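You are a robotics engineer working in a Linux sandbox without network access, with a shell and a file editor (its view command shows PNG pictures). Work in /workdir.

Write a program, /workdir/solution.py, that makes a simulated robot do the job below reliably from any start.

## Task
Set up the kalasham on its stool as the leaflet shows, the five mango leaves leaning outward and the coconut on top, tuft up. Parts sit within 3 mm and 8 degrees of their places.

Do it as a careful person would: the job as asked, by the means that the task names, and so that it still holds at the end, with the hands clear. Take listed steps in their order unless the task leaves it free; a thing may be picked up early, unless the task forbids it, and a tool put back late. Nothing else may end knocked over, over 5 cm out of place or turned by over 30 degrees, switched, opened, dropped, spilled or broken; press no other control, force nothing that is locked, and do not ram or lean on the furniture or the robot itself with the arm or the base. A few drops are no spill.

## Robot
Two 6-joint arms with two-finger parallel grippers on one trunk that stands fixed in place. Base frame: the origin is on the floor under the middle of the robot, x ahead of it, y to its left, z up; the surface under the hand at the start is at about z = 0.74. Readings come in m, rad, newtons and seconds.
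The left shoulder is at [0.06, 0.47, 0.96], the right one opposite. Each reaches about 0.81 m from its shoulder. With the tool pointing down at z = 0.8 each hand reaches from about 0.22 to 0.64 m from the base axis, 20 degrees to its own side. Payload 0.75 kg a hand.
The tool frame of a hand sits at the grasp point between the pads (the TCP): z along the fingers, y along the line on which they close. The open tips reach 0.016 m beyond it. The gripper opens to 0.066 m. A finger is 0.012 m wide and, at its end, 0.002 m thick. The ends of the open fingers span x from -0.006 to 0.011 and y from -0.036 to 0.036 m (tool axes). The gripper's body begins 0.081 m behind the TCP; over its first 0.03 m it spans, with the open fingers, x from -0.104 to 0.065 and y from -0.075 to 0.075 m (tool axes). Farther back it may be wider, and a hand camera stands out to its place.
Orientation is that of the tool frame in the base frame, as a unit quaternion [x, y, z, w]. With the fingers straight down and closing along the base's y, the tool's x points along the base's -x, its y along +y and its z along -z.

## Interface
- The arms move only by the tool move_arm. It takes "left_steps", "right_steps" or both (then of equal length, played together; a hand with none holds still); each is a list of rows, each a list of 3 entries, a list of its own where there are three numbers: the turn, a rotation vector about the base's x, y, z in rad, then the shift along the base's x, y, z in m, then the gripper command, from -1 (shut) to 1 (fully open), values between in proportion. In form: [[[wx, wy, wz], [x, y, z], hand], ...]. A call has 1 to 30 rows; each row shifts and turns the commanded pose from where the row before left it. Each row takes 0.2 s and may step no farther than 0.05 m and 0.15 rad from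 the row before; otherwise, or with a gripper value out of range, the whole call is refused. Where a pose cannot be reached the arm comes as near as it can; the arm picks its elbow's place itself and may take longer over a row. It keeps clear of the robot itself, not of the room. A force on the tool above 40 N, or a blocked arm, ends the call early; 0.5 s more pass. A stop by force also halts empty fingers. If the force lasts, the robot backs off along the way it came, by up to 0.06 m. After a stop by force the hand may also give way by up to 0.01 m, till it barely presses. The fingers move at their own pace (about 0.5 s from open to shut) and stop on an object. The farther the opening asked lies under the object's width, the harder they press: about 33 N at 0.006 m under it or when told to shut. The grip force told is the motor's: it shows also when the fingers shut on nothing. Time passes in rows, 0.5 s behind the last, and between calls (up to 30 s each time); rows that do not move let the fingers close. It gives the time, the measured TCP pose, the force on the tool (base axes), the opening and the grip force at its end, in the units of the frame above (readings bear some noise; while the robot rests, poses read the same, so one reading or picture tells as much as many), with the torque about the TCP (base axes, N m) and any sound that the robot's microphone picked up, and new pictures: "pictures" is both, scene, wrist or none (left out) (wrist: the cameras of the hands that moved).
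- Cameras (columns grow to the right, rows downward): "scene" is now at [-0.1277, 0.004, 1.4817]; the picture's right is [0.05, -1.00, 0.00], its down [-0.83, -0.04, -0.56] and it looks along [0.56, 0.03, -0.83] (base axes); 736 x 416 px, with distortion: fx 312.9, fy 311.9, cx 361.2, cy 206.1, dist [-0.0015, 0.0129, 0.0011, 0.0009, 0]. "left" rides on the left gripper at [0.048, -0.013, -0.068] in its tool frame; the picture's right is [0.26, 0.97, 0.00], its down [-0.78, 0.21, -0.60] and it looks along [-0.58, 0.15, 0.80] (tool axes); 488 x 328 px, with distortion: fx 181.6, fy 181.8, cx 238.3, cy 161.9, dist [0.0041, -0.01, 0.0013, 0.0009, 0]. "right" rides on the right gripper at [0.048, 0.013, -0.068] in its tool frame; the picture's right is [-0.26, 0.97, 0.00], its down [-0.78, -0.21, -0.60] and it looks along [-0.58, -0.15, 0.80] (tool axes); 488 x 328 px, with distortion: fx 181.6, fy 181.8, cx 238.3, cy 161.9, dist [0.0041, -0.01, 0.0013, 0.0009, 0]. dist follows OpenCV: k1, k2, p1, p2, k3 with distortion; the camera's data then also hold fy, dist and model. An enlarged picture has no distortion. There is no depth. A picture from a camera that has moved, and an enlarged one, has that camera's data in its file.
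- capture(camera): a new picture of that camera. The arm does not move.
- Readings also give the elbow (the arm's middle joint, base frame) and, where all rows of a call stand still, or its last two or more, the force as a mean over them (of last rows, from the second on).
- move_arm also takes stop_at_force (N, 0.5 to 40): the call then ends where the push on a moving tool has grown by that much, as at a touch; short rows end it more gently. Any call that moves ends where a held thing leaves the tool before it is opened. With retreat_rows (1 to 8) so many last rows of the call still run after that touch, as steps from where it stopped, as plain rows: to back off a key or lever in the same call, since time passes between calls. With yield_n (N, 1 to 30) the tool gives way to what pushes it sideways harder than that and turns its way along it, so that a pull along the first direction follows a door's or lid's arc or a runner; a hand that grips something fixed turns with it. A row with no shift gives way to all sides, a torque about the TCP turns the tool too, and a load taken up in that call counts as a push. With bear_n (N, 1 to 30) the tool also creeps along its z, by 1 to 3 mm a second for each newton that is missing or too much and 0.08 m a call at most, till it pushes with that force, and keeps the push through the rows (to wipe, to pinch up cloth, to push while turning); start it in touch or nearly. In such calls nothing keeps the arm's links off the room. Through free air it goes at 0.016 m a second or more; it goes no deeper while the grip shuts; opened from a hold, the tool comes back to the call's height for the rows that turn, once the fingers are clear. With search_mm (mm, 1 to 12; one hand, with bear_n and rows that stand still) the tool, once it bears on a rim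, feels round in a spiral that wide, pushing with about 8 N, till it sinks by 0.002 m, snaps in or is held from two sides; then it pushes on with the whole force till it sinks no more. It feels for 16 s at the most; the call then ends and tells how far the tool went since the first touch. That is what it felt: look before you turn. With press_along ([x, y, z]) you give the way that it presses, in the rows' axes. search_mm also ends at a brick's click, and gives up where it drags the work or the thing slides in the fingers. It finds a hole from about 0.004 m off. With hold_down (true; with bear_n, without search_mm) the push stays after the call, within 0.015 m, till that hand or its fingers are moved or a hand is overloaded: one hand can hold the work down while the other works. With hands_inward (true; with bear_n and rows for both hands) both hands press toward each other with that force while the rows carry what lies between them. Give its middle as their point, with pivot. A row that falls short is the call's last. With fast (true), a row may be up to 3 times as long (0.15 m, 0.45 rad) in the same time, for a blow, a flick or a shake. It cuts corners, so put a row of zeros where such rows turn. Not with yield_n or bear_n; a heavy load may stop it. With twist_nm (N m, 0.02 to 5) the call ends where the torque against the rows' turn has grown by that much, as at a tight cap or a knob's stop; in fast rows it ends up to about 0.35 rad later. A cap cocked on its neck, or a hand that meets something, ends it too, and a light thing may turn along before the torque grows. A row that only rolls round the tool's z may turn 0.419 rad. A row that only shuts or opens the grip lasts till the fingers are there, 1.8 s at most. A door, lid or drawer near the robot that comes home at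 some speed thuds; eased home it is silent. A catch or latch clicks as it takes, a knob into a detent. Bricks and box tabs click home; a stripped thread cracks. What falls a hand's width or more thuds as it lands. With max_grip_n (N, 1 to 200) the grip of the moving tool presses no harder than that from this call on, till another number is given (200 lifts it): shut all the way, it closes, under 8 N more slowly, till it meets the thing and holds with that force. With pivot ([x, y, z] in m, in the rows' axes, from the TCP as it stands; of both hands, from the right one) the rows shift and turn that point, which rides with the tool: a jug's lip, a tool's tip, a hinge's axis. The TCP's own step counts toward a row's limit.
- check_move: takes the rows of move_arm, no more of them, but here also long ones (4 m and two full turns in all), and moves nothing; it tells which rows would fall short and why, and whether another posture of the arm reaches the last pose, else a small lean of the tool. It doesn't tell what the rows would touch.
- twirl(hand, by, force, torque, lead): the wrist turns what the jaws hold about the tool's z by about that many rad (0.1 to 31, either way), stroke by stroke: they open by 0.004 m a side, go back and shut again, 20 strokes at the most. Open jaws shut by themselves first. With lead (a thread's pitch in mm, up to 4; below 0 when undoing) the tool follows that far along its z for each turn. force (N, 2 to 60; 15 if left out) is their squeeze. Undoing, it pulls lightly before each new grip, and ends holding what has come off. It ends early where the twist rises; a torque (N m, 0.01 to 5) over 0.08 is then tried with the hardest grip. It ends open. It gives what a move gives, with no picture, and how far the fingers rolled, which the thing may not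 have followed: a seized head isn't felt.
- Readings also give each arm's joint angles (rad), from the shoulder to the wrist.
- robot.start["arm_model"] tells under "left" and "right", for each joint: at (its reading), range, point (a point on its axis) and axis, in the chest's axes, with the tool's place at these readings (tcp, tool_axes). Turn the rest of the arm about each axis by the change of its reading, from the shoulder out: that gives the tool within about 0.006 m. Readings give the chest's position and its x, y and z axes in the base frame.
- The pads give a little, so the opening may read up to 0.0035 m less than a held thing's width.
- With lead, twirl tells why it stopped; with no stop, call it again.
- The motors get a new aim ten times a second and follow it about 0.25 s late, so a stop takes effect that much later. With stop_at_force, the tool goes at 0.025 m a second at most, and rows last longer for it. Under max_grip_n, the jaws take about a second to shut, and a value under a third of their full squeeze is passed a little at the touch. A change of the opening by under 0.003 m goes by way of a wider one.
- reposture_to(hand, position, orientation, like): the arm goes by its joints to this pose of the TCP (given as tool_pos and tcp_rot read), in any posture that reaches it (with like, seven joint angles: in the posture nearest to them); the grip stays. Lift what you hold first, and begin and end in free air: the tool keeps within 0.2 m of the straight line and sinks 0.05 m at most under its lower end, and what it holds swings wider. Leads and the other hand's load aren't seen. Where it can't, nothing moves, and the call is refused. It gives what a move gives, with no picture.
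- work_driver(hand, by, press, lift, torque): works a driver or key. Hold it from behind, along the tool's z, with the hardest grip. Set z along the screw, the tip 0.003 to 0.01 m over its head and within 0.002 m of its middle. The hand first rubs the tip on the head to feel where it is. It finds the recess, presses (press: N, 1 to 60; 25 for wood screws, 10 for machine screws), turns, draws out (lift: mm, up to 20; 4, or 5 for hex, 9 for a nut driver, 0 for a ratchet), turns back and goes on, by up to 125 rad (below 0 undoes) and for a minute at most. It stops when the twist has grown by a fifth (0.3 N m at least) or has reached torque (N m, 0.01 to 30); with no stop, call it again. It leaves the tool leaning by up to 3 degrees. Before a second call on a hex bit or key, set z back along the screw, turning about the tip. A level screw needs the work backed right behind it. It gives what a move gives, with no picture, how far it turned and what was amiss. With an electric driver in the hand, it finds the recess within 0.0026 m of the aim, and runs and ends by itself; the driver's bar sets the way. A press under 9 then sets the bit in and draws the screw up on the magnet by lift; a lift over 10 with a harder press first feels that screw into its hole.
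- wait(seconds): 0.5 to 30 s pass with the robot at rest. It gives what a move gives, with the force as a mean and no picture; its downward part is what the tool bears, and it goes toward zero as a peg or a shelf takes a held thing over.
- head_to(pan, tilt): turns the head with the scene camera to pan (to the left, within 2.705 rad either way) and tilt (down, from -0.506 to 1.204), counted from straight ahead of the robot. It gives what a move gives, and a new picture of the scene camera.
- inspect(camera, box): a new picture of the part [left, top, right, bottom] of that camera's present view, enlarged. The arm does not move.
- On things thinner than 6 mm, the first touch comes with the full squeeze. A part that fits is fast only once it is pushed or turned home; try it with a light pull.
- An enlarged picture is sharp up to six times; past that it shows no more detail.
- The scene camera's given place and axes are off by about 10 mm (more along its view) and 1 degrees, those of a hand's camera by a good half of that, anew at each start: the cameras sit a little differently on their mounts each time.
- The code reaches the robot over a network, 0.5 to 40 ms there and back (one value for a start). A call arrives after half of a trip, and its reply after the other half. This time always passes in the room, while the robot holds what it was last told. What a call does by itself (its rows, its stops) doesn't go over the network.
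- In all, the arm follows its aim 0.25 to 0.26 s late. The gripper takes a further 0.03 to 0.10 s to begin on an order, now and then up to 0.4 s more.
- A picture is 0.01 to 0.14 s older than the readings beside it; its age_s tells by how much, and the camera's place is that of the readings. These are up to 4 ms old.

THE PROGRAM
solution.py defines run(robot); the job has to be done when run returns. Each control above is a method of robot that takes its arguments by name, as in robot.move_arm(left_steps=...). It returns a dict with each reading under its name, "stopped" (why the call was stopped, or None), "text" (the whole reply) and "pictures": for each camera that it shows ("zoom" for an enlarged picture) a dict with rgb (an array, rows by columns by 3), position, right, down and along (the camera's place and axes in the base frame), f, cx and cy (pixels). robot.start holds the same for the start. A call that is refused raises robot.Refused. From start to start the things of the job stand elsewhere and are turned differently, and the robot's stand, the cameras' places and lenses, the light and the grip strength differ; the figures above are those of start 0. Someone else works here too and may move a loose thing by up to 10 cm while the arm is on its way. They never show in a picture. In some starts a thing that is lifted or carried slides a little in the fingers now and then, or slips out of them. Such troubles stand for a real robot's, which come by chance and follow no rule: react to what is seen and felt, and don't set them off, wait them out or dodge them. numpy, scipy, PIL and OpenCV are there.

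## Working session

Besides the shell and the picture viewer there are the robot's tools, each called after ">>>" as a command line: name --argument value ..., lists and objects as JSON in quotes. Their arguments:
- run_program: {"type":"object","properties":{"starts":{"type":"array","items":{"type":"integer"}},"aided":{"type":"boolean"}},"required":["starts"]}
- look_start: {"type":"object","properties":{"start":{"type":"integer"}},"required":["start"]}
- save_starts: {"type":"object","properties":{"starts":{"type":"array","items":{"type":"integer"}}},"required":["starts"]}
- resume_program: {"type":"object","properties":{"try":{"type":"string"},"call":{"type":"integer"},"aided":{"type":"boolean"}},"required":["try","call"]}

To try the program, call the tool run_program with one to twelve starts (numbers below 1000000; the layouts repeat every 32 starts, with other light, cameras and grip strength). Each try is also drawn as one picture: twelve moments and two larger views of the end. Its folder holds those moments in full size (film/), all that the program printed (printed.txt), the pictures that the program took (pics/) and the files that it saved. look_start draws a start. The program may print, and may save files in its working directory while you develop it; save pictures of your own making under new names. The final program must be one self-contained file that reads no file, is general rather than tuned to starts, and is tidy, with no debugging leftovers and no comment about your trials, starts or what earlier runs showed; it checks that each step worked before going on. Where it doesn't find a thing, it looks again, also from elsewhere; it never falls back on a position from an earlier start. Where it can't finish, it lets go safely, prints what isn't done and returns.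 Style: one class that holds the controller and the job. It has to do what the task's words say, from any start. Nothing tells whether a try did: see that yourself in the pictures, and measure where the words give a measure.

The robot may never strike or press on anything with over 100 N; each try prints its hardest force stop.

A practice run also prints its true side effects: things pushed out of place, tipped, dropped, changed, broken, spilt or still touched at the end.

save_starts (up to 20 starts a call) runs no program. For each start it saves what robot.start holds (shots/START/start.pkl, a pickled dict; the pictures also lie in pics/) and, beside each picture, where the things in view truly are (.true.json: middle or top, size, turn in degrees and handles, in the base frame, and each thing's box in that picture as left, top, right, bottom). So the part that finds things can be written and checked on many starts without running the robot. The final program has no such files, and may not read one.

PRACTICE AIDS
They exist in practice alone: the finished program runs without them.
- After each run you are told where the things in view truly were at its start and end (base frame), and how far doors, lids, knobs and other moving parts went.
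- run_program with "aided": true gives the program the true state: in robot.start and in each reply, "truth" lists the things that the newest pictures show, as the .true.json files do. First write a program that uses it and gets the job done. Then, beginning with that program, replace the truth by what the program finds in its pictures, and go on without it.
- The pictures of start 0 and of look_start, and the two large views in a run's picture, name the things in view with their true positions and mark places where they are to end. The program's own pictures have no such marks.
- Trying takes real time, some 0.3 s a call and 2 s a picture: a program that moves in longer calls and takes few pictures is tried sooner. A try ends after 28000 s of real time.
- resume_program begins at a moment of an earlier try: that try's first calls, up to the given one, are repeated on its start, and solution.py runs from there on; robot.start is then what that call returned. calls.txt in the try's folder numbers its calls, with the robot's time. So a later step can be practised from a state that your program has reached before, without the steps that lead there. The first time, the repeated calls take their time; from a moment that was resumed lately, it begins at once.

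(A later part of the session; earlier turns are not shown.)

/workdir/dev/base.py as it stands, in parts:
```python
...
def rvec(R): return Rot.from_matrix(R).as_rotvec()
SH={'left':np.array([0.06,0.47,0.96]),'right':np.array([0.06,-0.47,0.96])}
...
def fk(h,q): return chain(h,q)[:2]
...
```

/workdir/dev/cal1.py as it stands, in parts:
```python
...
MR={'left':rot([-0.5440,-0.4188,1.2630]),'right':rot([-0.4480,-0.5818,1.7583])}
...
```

>>> run_program --starts '[0,22]'

```text
start 0: the program ran to its end; ended at 227 s after 126 calls; force stops 0; side effects: none; picture: runs/008_start0/film.png
truly, at the start (base frame, m): kalasham stool middle [0.497, -0.019, 0.764], turned -34.0 degrees; brass pot ring middle [0.333, 0.012, 0.759], turned 84.0 degrees; kalasham pot middle [0.525, 0.152, 0.798], turned 9.0 degrees; marigold ring middle [0.447, 0.361, 0.757], turned 4.0 degrees; brass leaf collar middle [0.376, -0.211, 0.765], turned -7.0 degrees; enamel mango leaf middle [0.553, -0.17, 0.797], turned 0.0 degrees; enamel mango leaf middle [0.428, -0.329, 0.751], turned 30.0 degrees; enamel mango leaf middle [0.583, -0.234, 0.751], turned -39.0 degrees; enamel mango leaf middle [0.61, -0.469, 0.741], turned -56.0 degrees; enamel mango leaf middle [0.577, -0.376, 0.746], turned -20.0 degrees; turmeric coconut middle [0.688, 0.288, 0.808], turned -59.0 degrees; red felt board middle [0.5, -0.01, 0.753], turned -90.0 degrees
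truly, at the end (base frame, m): kalasham stool middle [0.497, -0.019, 0.764], turned -34.0 degrees; brass pot ring middle [0.333, 0.012, 0.759], turned 84.0 degrees; kalasham pot middle [0.525, 0.152, 0.798], turned 9.0 degrees; marigold ring middle [0.447, 0.361, 0.757], turned 4.0 degrees; brass leaf collar middle [0.376, -0.211, 0.765], turned -7.0 degrees; enamel mango leaf middle [0.553, -0.17, 0.797], turned 0.0 degrees; enamel mango leaf middle [0.428, -0.329, 0.751], turned 30.0 degrees; enamel mango leaf middle [0.583, -0.234, 0.751], turned -39.0 degrees; enamel mango leaf middle [0.61, -0.469, 0.741], turned -56.0 degrees; enamel mango leaf middle [0.577, -0.376, 0.746], turned -20.0 degrees; turmeric coconut middle [0.688, 0.288, 0.808], turned -59.0 degrees; red felt board middle [0.5, -0.01, 0.753], turned -90.0 degrees; kalasham leaflet middle [0.811, -0.06, 0.873], turned -97.0 degrees
 -9.   -0.3  -4.2  28.1   0.2 -25.7] [0.3, 0.8, 2.6]
rep4 [ 1.1 -2.3  1.4] [ -8.7  -6.1   5.6  28.1  -3.7 -25.7] [-0.2, 1.8, 3.3]
rep12 [ 2.3 -0.9  2.3] [ -8.6  -1.9  -3.5  27.5   0.8 -24.3] [-0.3, 2.1, 3.5]
rep12 [ 1.6 -1.5  0.9] [ -7.8  -2.2   2.   24.6  -4.  -23.6] [0.7, 0.2, 3.4]
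rep12 [ 1.9 -1.   0.9] [ -7.9  -0.6  -0.4  26.3  -3.  -23.6] [-0.1, 0.5, 3.1]
rep12 [ 1.4 -0.9  1.9] [ -7.2  -3.1  -0.4  26.5  -0.9 -23.3] [1.0, 1.0, 2.8]
learn [ 0.5 -0.7  0.1] [ -7.1  -0.4   0.3  36.7   0.6 -38.4] [-1.4, -1.8, 1.5]
learn [ 2.  -2.   1.3] [ -3.2  -3.5   2.8 -15.6  -4.3   9.4] [0.7, -0.3, 2.5]
learn [-0.1 -0.4  0.1] [-1.5 -1.   0.9  7.6  0.4 -9.7] [-0.2, -0.6, 2.2]
learn [ 0.   0.  -0.1] [-0.5  0.7 -1.4  3.4  2.5 -1.4] [1.8, 1.6, 2.4]
learn [0.5 0.4 1.3] [-0.6 -0.1 -4.1  2.8  3.1 -0.4] [1.7, 0.3, 3.3]
learn [-1.7  0.2  0. ] [ 1.9 -2.4  3.5  5.6 -1.1 -8.4] [1.1, 0.1, 3.5]
learn [0.  0.7 0.1] [  2.7   0.9  -0.5 -12.4  -2.9  18.9] [0.7, 0.2, 4.0]
c [  9.3298   4.9369  -2.3578 -24.5328   2.7029  29.4899]
down [-0.5  1.   0.2] [ 3.   0.9 -1.5 -6.8 -0.6 14.4] [1.3, 1.0, 2.7]
down [-1.1  0.5 -1.3] [ 3.2  1.4  2.6 -7.  -3.3 14.4] [-0.2, -0.1, 2.2]
down [-1.1  1.  -0.4] [ 3.4  0.7  1.  -4.3 -2.6 10.7] [0.2, 1.1, 3.0]
down [-1.1  1.  -0.3] [ 3.4  0.4  1.3 -4.3 -2.9 10.7] [0.5, 1.0, 3.0]
down [-1.2  0.6  0. ] [ 3.2 -0.9  1.7 -5.  -1.4 11.9] [-0.2, 1.1, 2.5]
down [-1.8  0.5 -0.3] [ 4.  -1.5  3.3 -6.1 -1.5 12.8] [-0.4, 1.0, 3.4]
down [-1.7  0.3 -0.2] [ 3.6 -2.2  4.7 -6.2 -3.4 12.7] [0.0, 1.6, 3.5]
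down [-1.5  0.6 -0.3] [ 3.7 -0.5  1.6 -6.2 -0.1 12.7] [-0.5, -0.3, 2.1]
again [-1.3  1.2  0.3] [ 3.6  0.3 -2.4 -1.7  3.8  3.6] [1.5, 0.7, 2.5]
down15 [-0.7  1.7 -0.3] [ 4.3  3.1 -3.7 -8.9  1.3 14. ] [1.6, 1.2, 2.7]
again [-2.1  2.2  0.1] [ 4.2  1.1 -2.3 10.9  2.  -9.5] [0.3, -1.1, 3.1]
down15 [-2.   1.8 -0.2] [ 3.6  1.1 -2.  12.1  3.2 -8.8] [0.6, 1.5, 2.5]
int [1.2 1.3 1.4] [ -3.3   3.   -8.8  21.    4.5 -30.5] [0.5, -0.2, 2.9]
int [ 1.  -0.9 -2.4] [-3.5  3.4  4.8  5.7 -9.7 -4.3] [1.8, 1.9, 1.7]
int [-0.2 -2.5 -4. ] [-3.3  3.3  4.6  2.8  3.6 -3.4] [1.2, 1.4, -0.9]
int [ 0.2 -2.9 -3.9] [-3.   3.1  4.5 -6.6  4.2  5.3] [1.0, 0.1, -0.4]
int [-0.1 -2.  -3.2] [-3.1  2.7  3.9  5.   2.4  0.4] [-1.5, -0.9, -2.5]
int [-1.   0.4 -2.2] [ 1.9  2.7  3.6  0.2 -5.1  1.9] [1.4, 0.3, -2.8]
int [-0.9  0.9 -1.2] [ 2.1  2.4  0.3  2.1 -1.5  2.3] [-1.1, -0.1, -4.4]
int [-0.9  1.2  0.1] [ 1.7  1.2 -2.7  7.1  2.6 -4.7] [-1.3, -0.5, -3.5]
int [0.  1.3 0.9] [ 2.5  1.1 -3.7 -6.  -0.  -1.3] [3.4, 2.7, -2.1]

start 22: the program ran to its end; ended at 231 s after 126 calls; force stops 0; side effects: none; picture: runs/008_start22/film.png
truly, at the start (base frame, m): kalasham stool middle [0.38, -0.092, 0.764], turned 114.0 degrees; brass pot ring middle [0.618, -0.077, 0.76], turned 46.0 degrees; kalasham pot middle [0.605, 0.083, 0.798], turned 98.0 degrees; marigold ring middle [0.38, 0.283, 0.757], turned -113.0 degrees; brass leaf collar middle [0.389, -0.359, 0.765], turned 167.0 degrees; enamel mango leaf middle [0.545, -0.223, 0.751], turned 147.0 degrees; enamel mango leaf middle [0.588, -0.199, 0.751], turned -27.0 degrees; enamel mango leaf middle [0.575, -0.459, 0.746], turned 49.0 degrees; enamel mango leaf middle [0.436, -0.478, 0.751], turned -139.0 degrees; enamel mango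 leaf middle [0.545, -0.303, 0.762], turned 166.0 degrees; turmeric coconut middle [0.579, 0.281, 0.817], turned 14.0 degrees; red felt board middle [0.496, -0.092, 0.753], turned -91.0 degrees
truly, at the end (base frame, m): kalasham stool middle [0.38, -0.092, 0.764], turned 114.0 degrees; brass pot ring middle [0.618, -0.077, 0.76], turned 46.0 degrees; kalasham pot middle [0.605, 0.083, 0.798], turned 98.0 degrees; marigold ring middle [0.38, 0.283, 0.757], turned -113.0 degrees; brass leaf collar middle [0.389, -0.359, 0.765], turned 167.0 degrees; enamel mango leaf middle [0.545, -0.223, 0.751], turned 147.0 degrees; enamel mango leaf middle [0.588, -0.199, 0.751], turned -27.0 degrees; enamel mango leaf middle [0.575, -0.459, 0.746], turned 49.0 degrees; enamel mango leaf middle [0.436, -0.478, 0.751], turned -139.0 degrees; enamel mango leaf middle [0.545, -0.303, 0.762], turned 166.0 degrees; turmeric coconut middle [0.579, 0.281, 0.817], turned 14.0 degrees; red felt board middle [0.496, -0.092, 0.753], turned -91.0 degrees; kalasham leaflet middle [0.818, -0.189, 0.873], turned -98.0 degrees
.4  1.8] [-10.   -6.7   6.5  33.1  -6.8 -34.9] [0.0, 0.5, 3.4]
rep12 [ 1.5 -2.3  2.3] [ -9.6  -7.1   5.2  30.6  -5.1 -34.1] [1.0, 0.5, 4.0]
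rep12 [ 1.7 -2.1  1.6] [ -9.5  -5.3   5.2  30.   -7.  -32.7] [0.6, 0.7, 4.0]
rep12 [ 1.6 -1.6  1.3] [ -8.8  -4.2   4.8  30.6  -7.9 -30.5] [0.9, 0.4, 3.0]
rep12 [ 1.3 -1.5  1.7] [ -8.3  -4.6   3.2  30.5  -4.3 -30.9] [0.5, 0.4, 2.4]
learn [ 1.3 -2.4  1.6] [ -8.5  -6.7   7.2  24.1  -7.6 -31.1] [0.7, 0.6, 3.0]
learn [-1.4  0.6  0.4] [ 1.  -2.4  3.5 12.2 -4.2 -9.5] [0.5, 0.2, 2.7]
learn [ 0.4 -0.2 -0.2] [ 0.6  1.9 -4.1 -9.7  6.6 12.6] [-0.7, -1.8, 0.3]
learn [ 0.1  0.5 -1.4] [ 1.   3.8 -0.6 -2.9 -2.3 -3.1] [-0.9, -0.8, 1.5]
learn [-0.4  0.5  0.6] [ 0.9 -0.3 -1.8  2.2  2.  -2.9] [0.6, 0.3, 3.5]
learn [1.2 0.3 1.3] [  1.    1.4  -7.1 -16.    6.2  23. ] [1.1, 0.2, 1.8]
learn [-1.1  1.   0.1] [ 1.2  0.1 -0.3 10.9 -0.2 -8.2] [1.2, 1.5, 2.7]
c [  5.1012   5.6324  -3.7923 -28.6641   5.6092  29.9094]
down [-0.9  1.2  0.2] [  0.8   0.8  -2.1  13.9   1.5 -10.1] [-0.5, 0.9, 2.9]
down [-0.7  1.1 -0.4] [  0.5   2.1  -1.5  13.9  -0.2 -10.2] [0.5, 0.3, 3.5]
down [-0.6  1.2  0.1] [  0.2   1.7  -3.1  15.9   2.  -12.3] [0.0, 1.1, 3.1]
down [-1.1  0.5 -0.7] [  0.1   0.3   2.4  15.9  -2.9 -12.4] [-0.6, 0.1, 1.5]
down [-1.2  0.4  0.1] [  0.1  -1.4   2.1  16.5  -1.2 -13.7] [1.6, 0.2, 2.6]
down [-1.3 -0.1 -0.1] [ -0.4  -2.4   4.3  16.7  -2.5 -13.3] [0.4, 1.8, 2.4]
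down [-1.3 -0.3 -0.1] [ -0.3  -2.7   4.6  14.3  -2.3 -12. ] [0.3, -0.7, 2.2]
down [-1.  -0.3  0.2] [ -0.6  -2.6   3.1  13.8  -0.3 -12.2] [0.3, -0.2, 3.1]
again [-1.1 -0.6 -0.2] [-0.1 -1.5  0.4  6.1  6.3 -8. ] [1.1, 1.4, 3.1]
down15 [-0.5 -0.4  0.4] [-0.8 -1.3 -1.4  7.3  6.7 -6.6] [1.7, 1.5, 3.3]
again [-0.1 -1.1 -0.9] [-0.1 -0.3  2.5 -8.2  0.7  2.9] [1.3, -1.0, 2.7]
down15 [ 0.2 -1.5  0.3] [-1.1 -2.6  1.8 -8.5  2.7  3.4] [0.8, 0.1, 3.1]
int [-0.6 -1.1  1.5] [ -5.3  -6.8   6.6  32.6  -4.4 -38.4] [0.0, -0.4, 2.4]
int [ 1.3 -3.  -1.5] [-5.4 -1.3  6.9 -2.5 -4.3  5.4] [-0.5, -1.1, 1.9]
int [-0.6 -2.9 -3.8] [-2.4  1.8  5.3 -2.5  6.   7.5] [-2.9, -4.8, 0.1]
int [ 0.3  0.  -1.2] [-0.3  2.3  1.4 -1.2 -4.6 -2.5] [-2.4, -2.9, -0.6]
int [ 0.1  0.  -0.8] [  1.5   2.3  -1.8 -11.1   2.4   7.7] [-2.8, -5.1, -1.1]
int [-1.2  1.4 -0.7] [ 2.   2.6 -2.4 10.5  2.5 -9.9] [-3.8, -3.6, -0.8]
int [-0.6  2.1  0.2] [  1.7   2.6  -3.3  12.5  -2.1 -10.2] [-0.2, 1.2, 0.2]
int [ 0.9  0.7 -0.1] [  1.5   3.1  -3.6 -13.2  -1.   14.8] [-0.4, 0.6, 0.1]
int [ 0.4  0.6 -0.4] [ 1.6  2.7 -2.5 -9.7 -0.3 14. ] [1.5, 2.9, -1.3]
```

```bash
cd /workdir && for s in 0 22; do echo == $s; head -n 40 runs/008_start$s/printed.txt | cut -c1-110; done
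```

```text
== 0
POSE [ 0.6226  0.4739  1.5283  1.0044  0.6079 -0.6634]
dq [   0.       38.6157   43.7012   92.1444  -47.3922 -114.0976]
t0 [ 0.1 -0.7  0.7] [-3.  -0.9  1.5  9.6  4.  -3.2] [1.5, 0.8, 2.9]
wait [-0.1 -0.7  0.2] [-2.9 -0.4  2.2 10.6  3.9 -2.7] [0.8, 0.8, 3.9]
wait [-0.1 -0.4 -0.1] [-2.1  0.2  2.  10.2  2.5 -3. ] [1.0, 0.9, 3.1]
wait [-0.1 -0.5 -0.4] [-2.3  0.4  2.6 10.3  2.5 -2.7] [1.3, 0.0, 2.9]
wait [-0.2 -0.6 -0.6] [-2.4  0.5  2.8  9.8  2.9 -3.7] [-0.3, -0.4, 2.5]
wait [-0.3 -0.7 -0.9] [-2.5  0.7  3.4 11.   2.9 -4.4] [0.1, 0.0, 2.3]
wait [-0.3 -0.7 -1.1] [-2.5  1.1  3.4 11.   2.9 -4.5] [-1.0, 0.2, 3.0]
rep4 [-0.2 -0.2  0. ] [-2.3  1.   0.1  9.1  5.3 -3.7] [1.0, 1.2, 3.3]
rep4 [-0.2 -0.3  0.3] [-2.6  0.5  0.3  9.9  5.8 -4.3] [0.8, 0.6, 3.0]
rep4 [ 0.9  0.2 -0.5] [-2.9  4.8 -4.  10.2  5.2 -3.2] [0.8, -0.1, 3.1]
rep4 [ 0.1 -0.3 -0.3] [-2.9  1.9 -0.1 11.1  5.4 -5.2] [1.3, 0.9, 3.1]
rep12 [0.8 0.  0.6] [-2.8  2.2 -3.5  7.6  5.2  1.3] [0.4, 1.4, 3.4]
rep12 [ 0.1 -0.4  0.1] [-2.3  0.2  1.4  9.6  2.4 -1.7] [1.0, 1.2, 3.1]
rep12 [0.5 0.  1. ] [-2.7  1.3 -3.4  7.   6.5  0.8] [0.3, 0.8, 2.5]
rep12 [ 0.2 -0.4 -2. ] [-2.2  3.9  1.5 10.4  1.7 -2.9] [-0.8, -0.9, 2.6]
learn [ 0.2 -0.2  0.1] [ -2.2   0.2   2.8  15.2   0.4 -10.5] [0.0, 0.5, 3.2]
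learn [ 1.3 -0.7 -1.2] [ -1.7   1.7   3.2   9.8  -6.8 -11.3] [1.2, -0.1, 2.9]
learn [ 1.4 -0.8  0.8] [ -1.4  -0.2  -3.9 -10.7  -0.1  16.3] [0.9, 0.8, 2.3]
learn [-0.3 -0.3  1.4] [-1.  -1.5 -4.1 -9.5  8.1  9.1] [0.0, -0.1, 2.2]
learn [ 0.2 -0.3  0.4] [-0.6 -0.6  0.1  0.7 -0.3  2.4] [-0.1, 1.0, 2.5]
learn [-0.3  0.2 -1.3] [-0.2  2.8  0.2  5.   1.1 -8.4] [0.4, 0.3, 3.8]
learn [-1.1  0.   1.2] [ 1.6 -4.5  3.8 -0.1 -2.   0.1] [0.3, 0.5, 2.9]
c [  4.64     0.0959  -4.0687 -17.7596   3.1026  12.0444]
down [-1.   0.1 -0.4] [ 1.7 -1.   1.9 -3.3 -1.   5.5] [0.9, 0.2, 3.0]
down [-0.4  0.8 -0.7] [ 1.8  1.9 -1.1 -0.8 -1.1  4.3] [1.1, 0.9, 2.3]
down [-0.4  0.8  0. ] [ 2.   0.6 -0.8 -0.5 -1.6  5.3] [0.2, 0.0, 2.7]
down [-0.4  0.7  0.5] [ 1.9 -0.4 -1.2 -2.5 -1.   6.1] [0.3, 1.2, 2.9]
down [-0.6  1.1  0.7] [ 2.3  0.  -2.6 -3.3  0.6  5.1] [1.4, -0.1, 2.9]
down [-1.5  0.5 -0.2] [ 2.5 -2.   4.5  3.5 -2.6 -1.3] [1.7, 1.0, 3.3]
down [-1.3  0.4  0. ] [ 2.1 -1.9  3.3  1.8 -1.5 -1.1] [0.5, 1.2, 2.0]
down [-1.6  0.6 -0.4] [ 2.5 -1.3  4.   3.6 -1.7 -1. ] [1.1, 0.3, 2.0]
again [-0.6  1.   0.7] [ 2.5 -0.2 -2.3 -4.3 -0.1  3.6] [0.8, -0.2, 1.9]
down15 [-0.8  0.7  0.6] [ 3.  -1.6 -0.9 -8.9 -1.7 10.8] [1.1, 1.6, 4.0]
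again [-0.8  1.1  0. ] [ 2.5  0.8 -1.3 -0.4 -0.6 -3.5] [1.4, -0.7, 2.8]
down15 [-1.3  1.   0.4] [ 3.  -1.4  1.2 -0.1 -1.6  2.1] [0.9, 1.1, 3.3]
int [-1.7  1.2  1. ] [ 2.3 -2.3  3.1  9.9  0.2 -3.8] [1.1, 1.0, 2.6]
int [-0.3  0.7 -1.7] [ 2.   2.1  3.8  9.6 -7.  -6.5] [0.5, 2.4, 3.0]
int [-0.4  0.4 -2.1] [ 1.7  2.1  4.9  9.5 -7.1 -6.8] [1.7, 2.5, 2.7]
== 22
POSE [ 0.6226  0.4739  1.5283  1.0044  0.6079 -0.6634]
dq [   0.       38.6157   43.7012   92.1444  -47.3922 -114.0976]
t0 [ 2.4 -1.7  0.6] [-5.1  0.2  0.5  9.2 -2.3 -1.6] [1.7, -0.5, 3.1]
wait [ 2.2 -1.7  0.2] [-5.3  0.5  1.5 11.8 -1.9 -3.4] [0.9, 0.8, 3.8]
wait [ 2.  -1.5 -0.1] [-4.8  1.   1.5 11.9 -2.  -3.4] [1.1, 0.9, 2.6]
wait [ 1.8 -1.5 -0.4] [-4.8  1.3  2.1 12.5 -1.8 -2.6] [0.9, 0.1, 3.6]
wait [ 1.7 -1.7 -0.7] [-4.7  0.9  3.3 12.1 -2.5 -2.9] [2.0, 0.8, 2.0]
wait [ 1.6 -1.7 -0.9] [-4.6  1.1  3.6 12.1 -2.5 -2.9] [1.2, -0.4, 2.1]
wait [ 1.4 -1.7 -1.2] [-4.4  1.2  4.  12.  -2.5 -3. ] [-0.7, -0.4, 2.5]
rep4 [ 1.3 -1.   0.5] [-3.7  0.4 -0.4  7.3  1.5  2.3] [-0.5, 0.5, 3.4]
rep4 [ 1.6 -0.4  1.2] [-3.4  1.3 -3.8  6.2  2.8  2. ] [2.3, 0.8, 2.5]
rep4 [ 2.3 -0.3  0.2] [-3.5  3.7 -3.7  9.8 -0.9  0.6] [1.7, 0.1, 2.8]
rep4 [ 1.4 -0.9  0. ] [-3.6  1.   1.7 13.4 -1.8 -3.6] [0.5, 0.8, 3.4]
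rep12 [ 1.4 -0.4  0.7] [-2.7  0.8 -0.6  9.9 -1.   0.8] [0.6, 0.4, 2.0]
rep12 [ 0.6 -0.6  1.2] [-2.6 -1.6  1.4  9.4  0.6  0.3] [0.9, 0.5, 3.4]
rep12 [ 0.8 -0.5  0.9] [-2.5 -0.5  0.7  9.9 -0.2 -1. ] [1.0, 0.9, 3.0]
rep12 [ 0.4 -0.8 -0.1] [-2.4 -0.7  4.4 13.4 -2.  -4.8] [1.9, 0.9, 2.9]
learn [ 0.5 -0.9  0.1] [ -1.7  -3.4  11.2  25.6 -11.  -20.3] [0.8, 0.1, 3.2]
learn [ 1.3 -1.2  1.5] [ -1.8  -1.8  -4.4 -14.5   1.8  15.7] [1.7, 0.3, 3.2]
learn [ 0.2  0.3 -1.8] [-1.3  5.4 -2.1  6.8  3.4 -7.7] [-0.4, 0.2, 1.7]
learn [ 0.5 -0.3 -0.6] [-1.   2.1 -2.7 -4.   2.1  2.9] [0.4, -1.0, 2.7]
learn [ 0.1  0.5 -0.2] [ 0.9  0.7  1.3  6.6 -4.1 -3.5] [0.9, 0.4, 2.9]
learn [-0.7  0.9 -0.2] [  0.9   1.4   0.1   7.9   1.  -11.4] [-0.5, 0.2, 2.9]
learn [-1.5  0.6  0.2] [ 1.4 -1.7  3.4  7.1  0.8 -8.2] [1.1, -0.1, 1.3]
c [  3.127    1.228   -6.8392 -23.2881   7.6645  18.6415]
down [-0.7  0.5 -0.1] [ 1.4 -0.3  1.6  3.7 -1.3 -3.4] [-0.1, -0.7, 1.3]
down [-0.5  0.5  0.4] [ 1.5 -0.8  0.4  0.3 -1.2  5. ] [1.1, 1.2, 3.0]
down [ 0.   0.7 -0.2] [ 1.5  1.5 -1.5  0.3 -2.3  6.3] [0.8, 0.9, 2.4]
down [-0.4  0.5  0.3] [ 1.6 -0.9  0.9  0.9 -2.3  5.2] [0.7, 1.2, 2.0]
down [-0.2  0.7 -0.5] [ 1.7  1.5 -0.4  1.4 -2.8  5. ] [1.1, 1.1, 2.6]
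down [ 0.2  1.1 -0.6] [ 1.9  3.3 -3.2  0.1 -2.1  6.9] [2.2, 0.9, 3.6]
down [ 0.6  1.4 -0.6] [ 1.9  4.7 -5.9 -2.1 -1.6  9.4] [1.7, 0.7, 2.8]
down [-0.2  0.8 -0.3] [ 1.8  1.4 -1.2  0.3 -1.9  6.2] [1.2, 1.0, 2.1]
again [-1.3 -0.2 -1.5] [ 2.1 -1.   4.7 -3.9 -2.9  6.1] [-0.7, -0.5, 2.5]
down15 [-0.6  0.8  0.6] [ 2.2 -0.5 -2.4 -7.3  0.6 10.6] [0.0, 0.0, 3.1]
again [-2.3  0.2 -1.3] [ 2.5 -1.4  4.7 -2.3  1.3  3.6] [-1.8, -1.5, 1.9]
down15 [-2.7  0.5 -0.1] [ 2.5 -2.9  3.8 -2.3  4.4  3.1] [-0.9, -0.2, 1.6]
int [-1.  -0.5 -1. ] [ -1.1  -2.7  14.1  31.4  -7.6 -23.8] [-0.4, -0.3, 2.9]
int [-1.2 -2.1 -4.1] [ -1.1  -0.7  14.3  10.3  -7.  -17. ] [-5.4, -4.2, 0.4]
int [ 0.3 -1.6 -1.5] [ -1.3   0.4   0.8 -11.4   0.1  11. ] [-6.5, -4.8, -0.5]
```

```bash
cd /workdir
cat > /tmp/a.py <<'E'
import pickle, numpy as np
from scipy.spatial.transform import Rotation as R
np.set_printoptions(precision=4, suppress=True, linewidth=170)
out={h:[] for h in('left','right')}; sc=[]
for n in range(32):
    s=pickle.load(open(f'shots/{n}/start.pkl','rb'))
    for h in out:
        p=s['pictures'][h]; Rt=R.from_quat(s[h+'_tcp_rot']).as_matrix()
        M=Rt.T@np.column_stack([p['right'],p['down'],p['along']])
        out[h].append(np.r_[Rt.T@(p['position']-s[h+'_tool_pos'])*1000,R.from_matrix(M).as_rotvec(),p['f'],p['cx'],p['cy'],s[h+'_tool_pos']])
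    p=s['pictures']['scene']; sc.append(np.r_[p['position'],p['along'],p['f'],p['cx'],p['cy']])
for h in out: a=np.array(out[h]); print(h,a.mean(0),'\n',a.std(0),'\n',a.min(0)[-3:],a.max(0)[-3:])
a=np.array(sc); print(a.min(0),a.max(0))
print([(j.get('range')) for j in s['arm_model']['right']['joints']] if 'joints' in s['arm_model']['right'] else s['arm_model']['right'])
print({k:v for k,v in s['pictures']['left'].items() if k!='rgb'})
E
python3 /tmp/a.py; df -h /workdir | tail -1; cat runs/008_start0/calls.txt | head -5 | cut -c1-200
```

```text
left [ 47.5229 -12.4508 -67.8902  -0.5438  -0.4187   1.2639 181.6    238.3    161.9      0.318    0.1023   1.0257] 
 [0.4858 0.4691 0.1645 0.0012 0.0014 0.0013 0.     0.     0.     0.0345 0.0326 0.039 ] 
 [0.2629 0.0382 0.972 ] [0.3832 0.1751 1.0983]
right [ 47.2418  12.5693 -67.3598  -0.4488  -0.5826   1.76   181.6    238.3    161.9      0.3615  -0.2102   1.0321] 
 [0.9882 0.4141 1.2939 0.0012 0.0017 0.0012 0.     0.     0.     0.0419 0.0726 0.0276] 
 [ 0.2997 -0.3965  0.9723] [ 0.4538 -0.1174  1.0823]
[ -0.1384  -0.0244   1.4719   0.4412  -0.1764  -0.8957 250.8    361.2    206.1   ] [ -0.1138   0.0196   1.5006   0.7236   0.1332  -0.6896 340.     361.2    206.1   ]
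{'at': [0.89623, 0.244, 0.0, 1.42297, 0.00244, 1.49592, 0.89029], 'range': [[-3.05433, 3.05433], [-1.81514, 1.22173], [0.0, 0.0], [0.03491, 3.10669], [-3.05433, 3.05433], [-1.8326, 2.19911], [-3.05433, 3.05433]], 'point': [[0.06, -0.47, -0.048], [0.06, -0.47, 0.0], [0.06, -0.47, 0.0], [0.1414, -0.3683, 0.2767], [0.2657, -0.2128, 0.2575], [0.3279, -0.1351, 0.2479], [0.3263, -0.1366, 0.1432]], 'axis': [[0.0, 0.0, 1.0], [-0.781, 0.6246, 0.0], [0.0, 0.0, 0.0], [-0.781, 0.6246, 0.0], [0.6217, 0.7773, -0.096], [-0.7808, 0.6248, 0.0025], [-0.0152, -0.0151, -0.9998]], 'slides': [False, False, False, False, False, False, False], 'tcp': [0.3249, -0.1381, 0.0482], 'tool_axes': [[-0.9999, -0.0048, 0.0145], [-0.005, 0.9999, -0.015], [-0.0144, -0.0151, -0.9998]]}
{'position': array([0.2286, 0.0774, 1.1187]), 'right': array([-0.2509,  0.9678,  0.0204]), 'down': array([0.7824, 0.1903, 0.5931]), 'along': array([ 0.5701,  0.1647, -0.8049]), 'f': 181.6, 'cx': 238.3, 'cy': 161.9, 'fy': 181.8, 'dist': array([ 0.0041, -0.01  ,  0.0013,  0.0009,  0.    ]), 'model': 'radial', 'age_s': 0.039}
/dev/vda        252G  1.8G   80G   3% /
1 3.4 s move_arm
2 5.3 s move_arm
3 9.4 s move_arm
4 10.7 s move_arm
5 11.7 s wait
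```

```bash
cd /workdir && cat >> /tmp/a.py <<'E'
print(np.round(np.c_[np.array(out['left'])[:,:3],np.array(out['right'])[:,:3]],1)[:32].T)
E
python3 /tmp/a.py | tail -12 | cut -c1-200
```

```text
[[ 47.6  48.   48.1  47.7  47.8  47.8  46.7  46.8  46.8  47.5  46.7  47.5  48.   47.1  47.8  47.9  46.9  47.9  47.8  46.8  47.2  47.6  48.   48.3  47.3  48.2  47.1
   47.8  47.5  47.4  48.2  46.9]
 [-12.2 -12.4 -12.  -11.8 -13.1 -13.1 -12.4 -12.9 -12.3 -13.3 -12.  -11.7 -13.3 -12.2 -12.2 -12.1 -12.4 -12.1 -12.8 -12.1 -13.3 -11.8 -12.1 -12.7 -12.1 -12.6 -12.7
  -12.2 -12.1 -13.2 -13.  -12.3]
 [-68.  -68.  -67.7 -67.8 -68.  -67.6 -67.5 -68.  -68.  -67.8 -68.  -67.9 -68.  -68.  -67.9 -68.1 -68.1 -67.9 -68.1 -68.  -68.2 -67.9 -67.8 -67.8 -67.8 -68.  -67.9
  -67.7 -67.6 -67.7 -67.9 -68.1]
 [ 47.1  47.1  47.3  46.8  48.   48.2  47.1  47.4  47.4  48.2  47.   47.1  47.8  47.6  47.1  47.5  47.5  47.4  42.2  46.9  47.9  46.6  47.4  47.6  47.   47.9  47.5
   47.2  46.8  48.   48.   47.4]
 [ 12.8  12.7  13.1  12.8  12.6  12.8  12.4  12.1  12.2  12.4  12.3  12.7  12.7  12.1  12.7  13.1  12.2  13.1  11.2  12.2  12.3  12.9  13.   13.1  12.6  13.2  12.
   12.9  12.3  12.5  12.9  12.5]
 [-67.7 -67.8 -67.4 -67.7 -67.4 -67.5 -67.8 -67.6 -67.4 -67.4 -67.5 -67.6 -67.5 -67.6 -67.6 -67.8 -67.5 -67.7 -60.2 -67.7 -67.7 -67.7 -67.5 -67.4 -67.8 -67.4 -67.5
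  -67.6 -67.5 -67.8 -67.6 -67.7]]
```

```bash
cd /workdir && cat > /tmp/b.py <<'E'
import sys; sys.path.insert(0,'/workdir/dev')
from cal1 import *
for st,(t,rec) in out.items():
  for h in SH:
    rr=[r for r in rec if r['h']==h]
    a=np.array([np.r_[r['Rt'].T@(r['Cr']-r['p'])*1000,1000*rvec((r['Rt'].T@r['Rr'])@MR[h].T)] for r in rr])
    b=np.array([np.r_[(r['p']-fk(h,r['q'])[0])*1000] for r in rr])
    print(st,h,a.mean(0).round(2),a.std(0).round(2),b.mean(0).round(2),b.std(0).round(2))
E
python3 /tmp/b.py
```

```text
25 left [ 47.74 -12.62 -67.7   -0.49  -0.26   0.35] [0.5  0.45 0.32 1.36 1.58 0.86] [-0.15  0.27  0.22] [0.3  0.27 0.47]
25 right [ 47.36  12.31 -67.49   0.63   0.41   0.14] [0.3  0.27 0.19 1.31 1.07 0.99] [-0.34 -0.35  0.05] [0.29 0.2  0.44]
0 left [ 47.78 -12.69 -68.02  -0.16   0.46   0.41] [0.43 0.47 0.21 0.88 0.71 0.74] [-0.15  0.26  0.19] [0.27 0.3  0.46]
0 right [ 47.61  12.46 -67.41  -0.21  -0.51   0.5 ] [0.37 0.26 0.21 0.81 0.82 0.8 ] [-0.24 -0.36  0.17] [0.31 0.31 0.37]
22 left [ 47.66 -12.16 -68.18   0.76  -0.27  -0.62] [0.41 0.4  0.22 1.15 1.22 1.05] [-0.1   0.22  0.23] [0.33 0.27 0.34]
22 right [ 47.16  12.58 -67.52  -0.45   0.01  -0.63] [0.3  0.29 0.21 1.15 1.12 0.87] [-0.3  -0.21  0.12] [0.26 0.27 0.31]
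```

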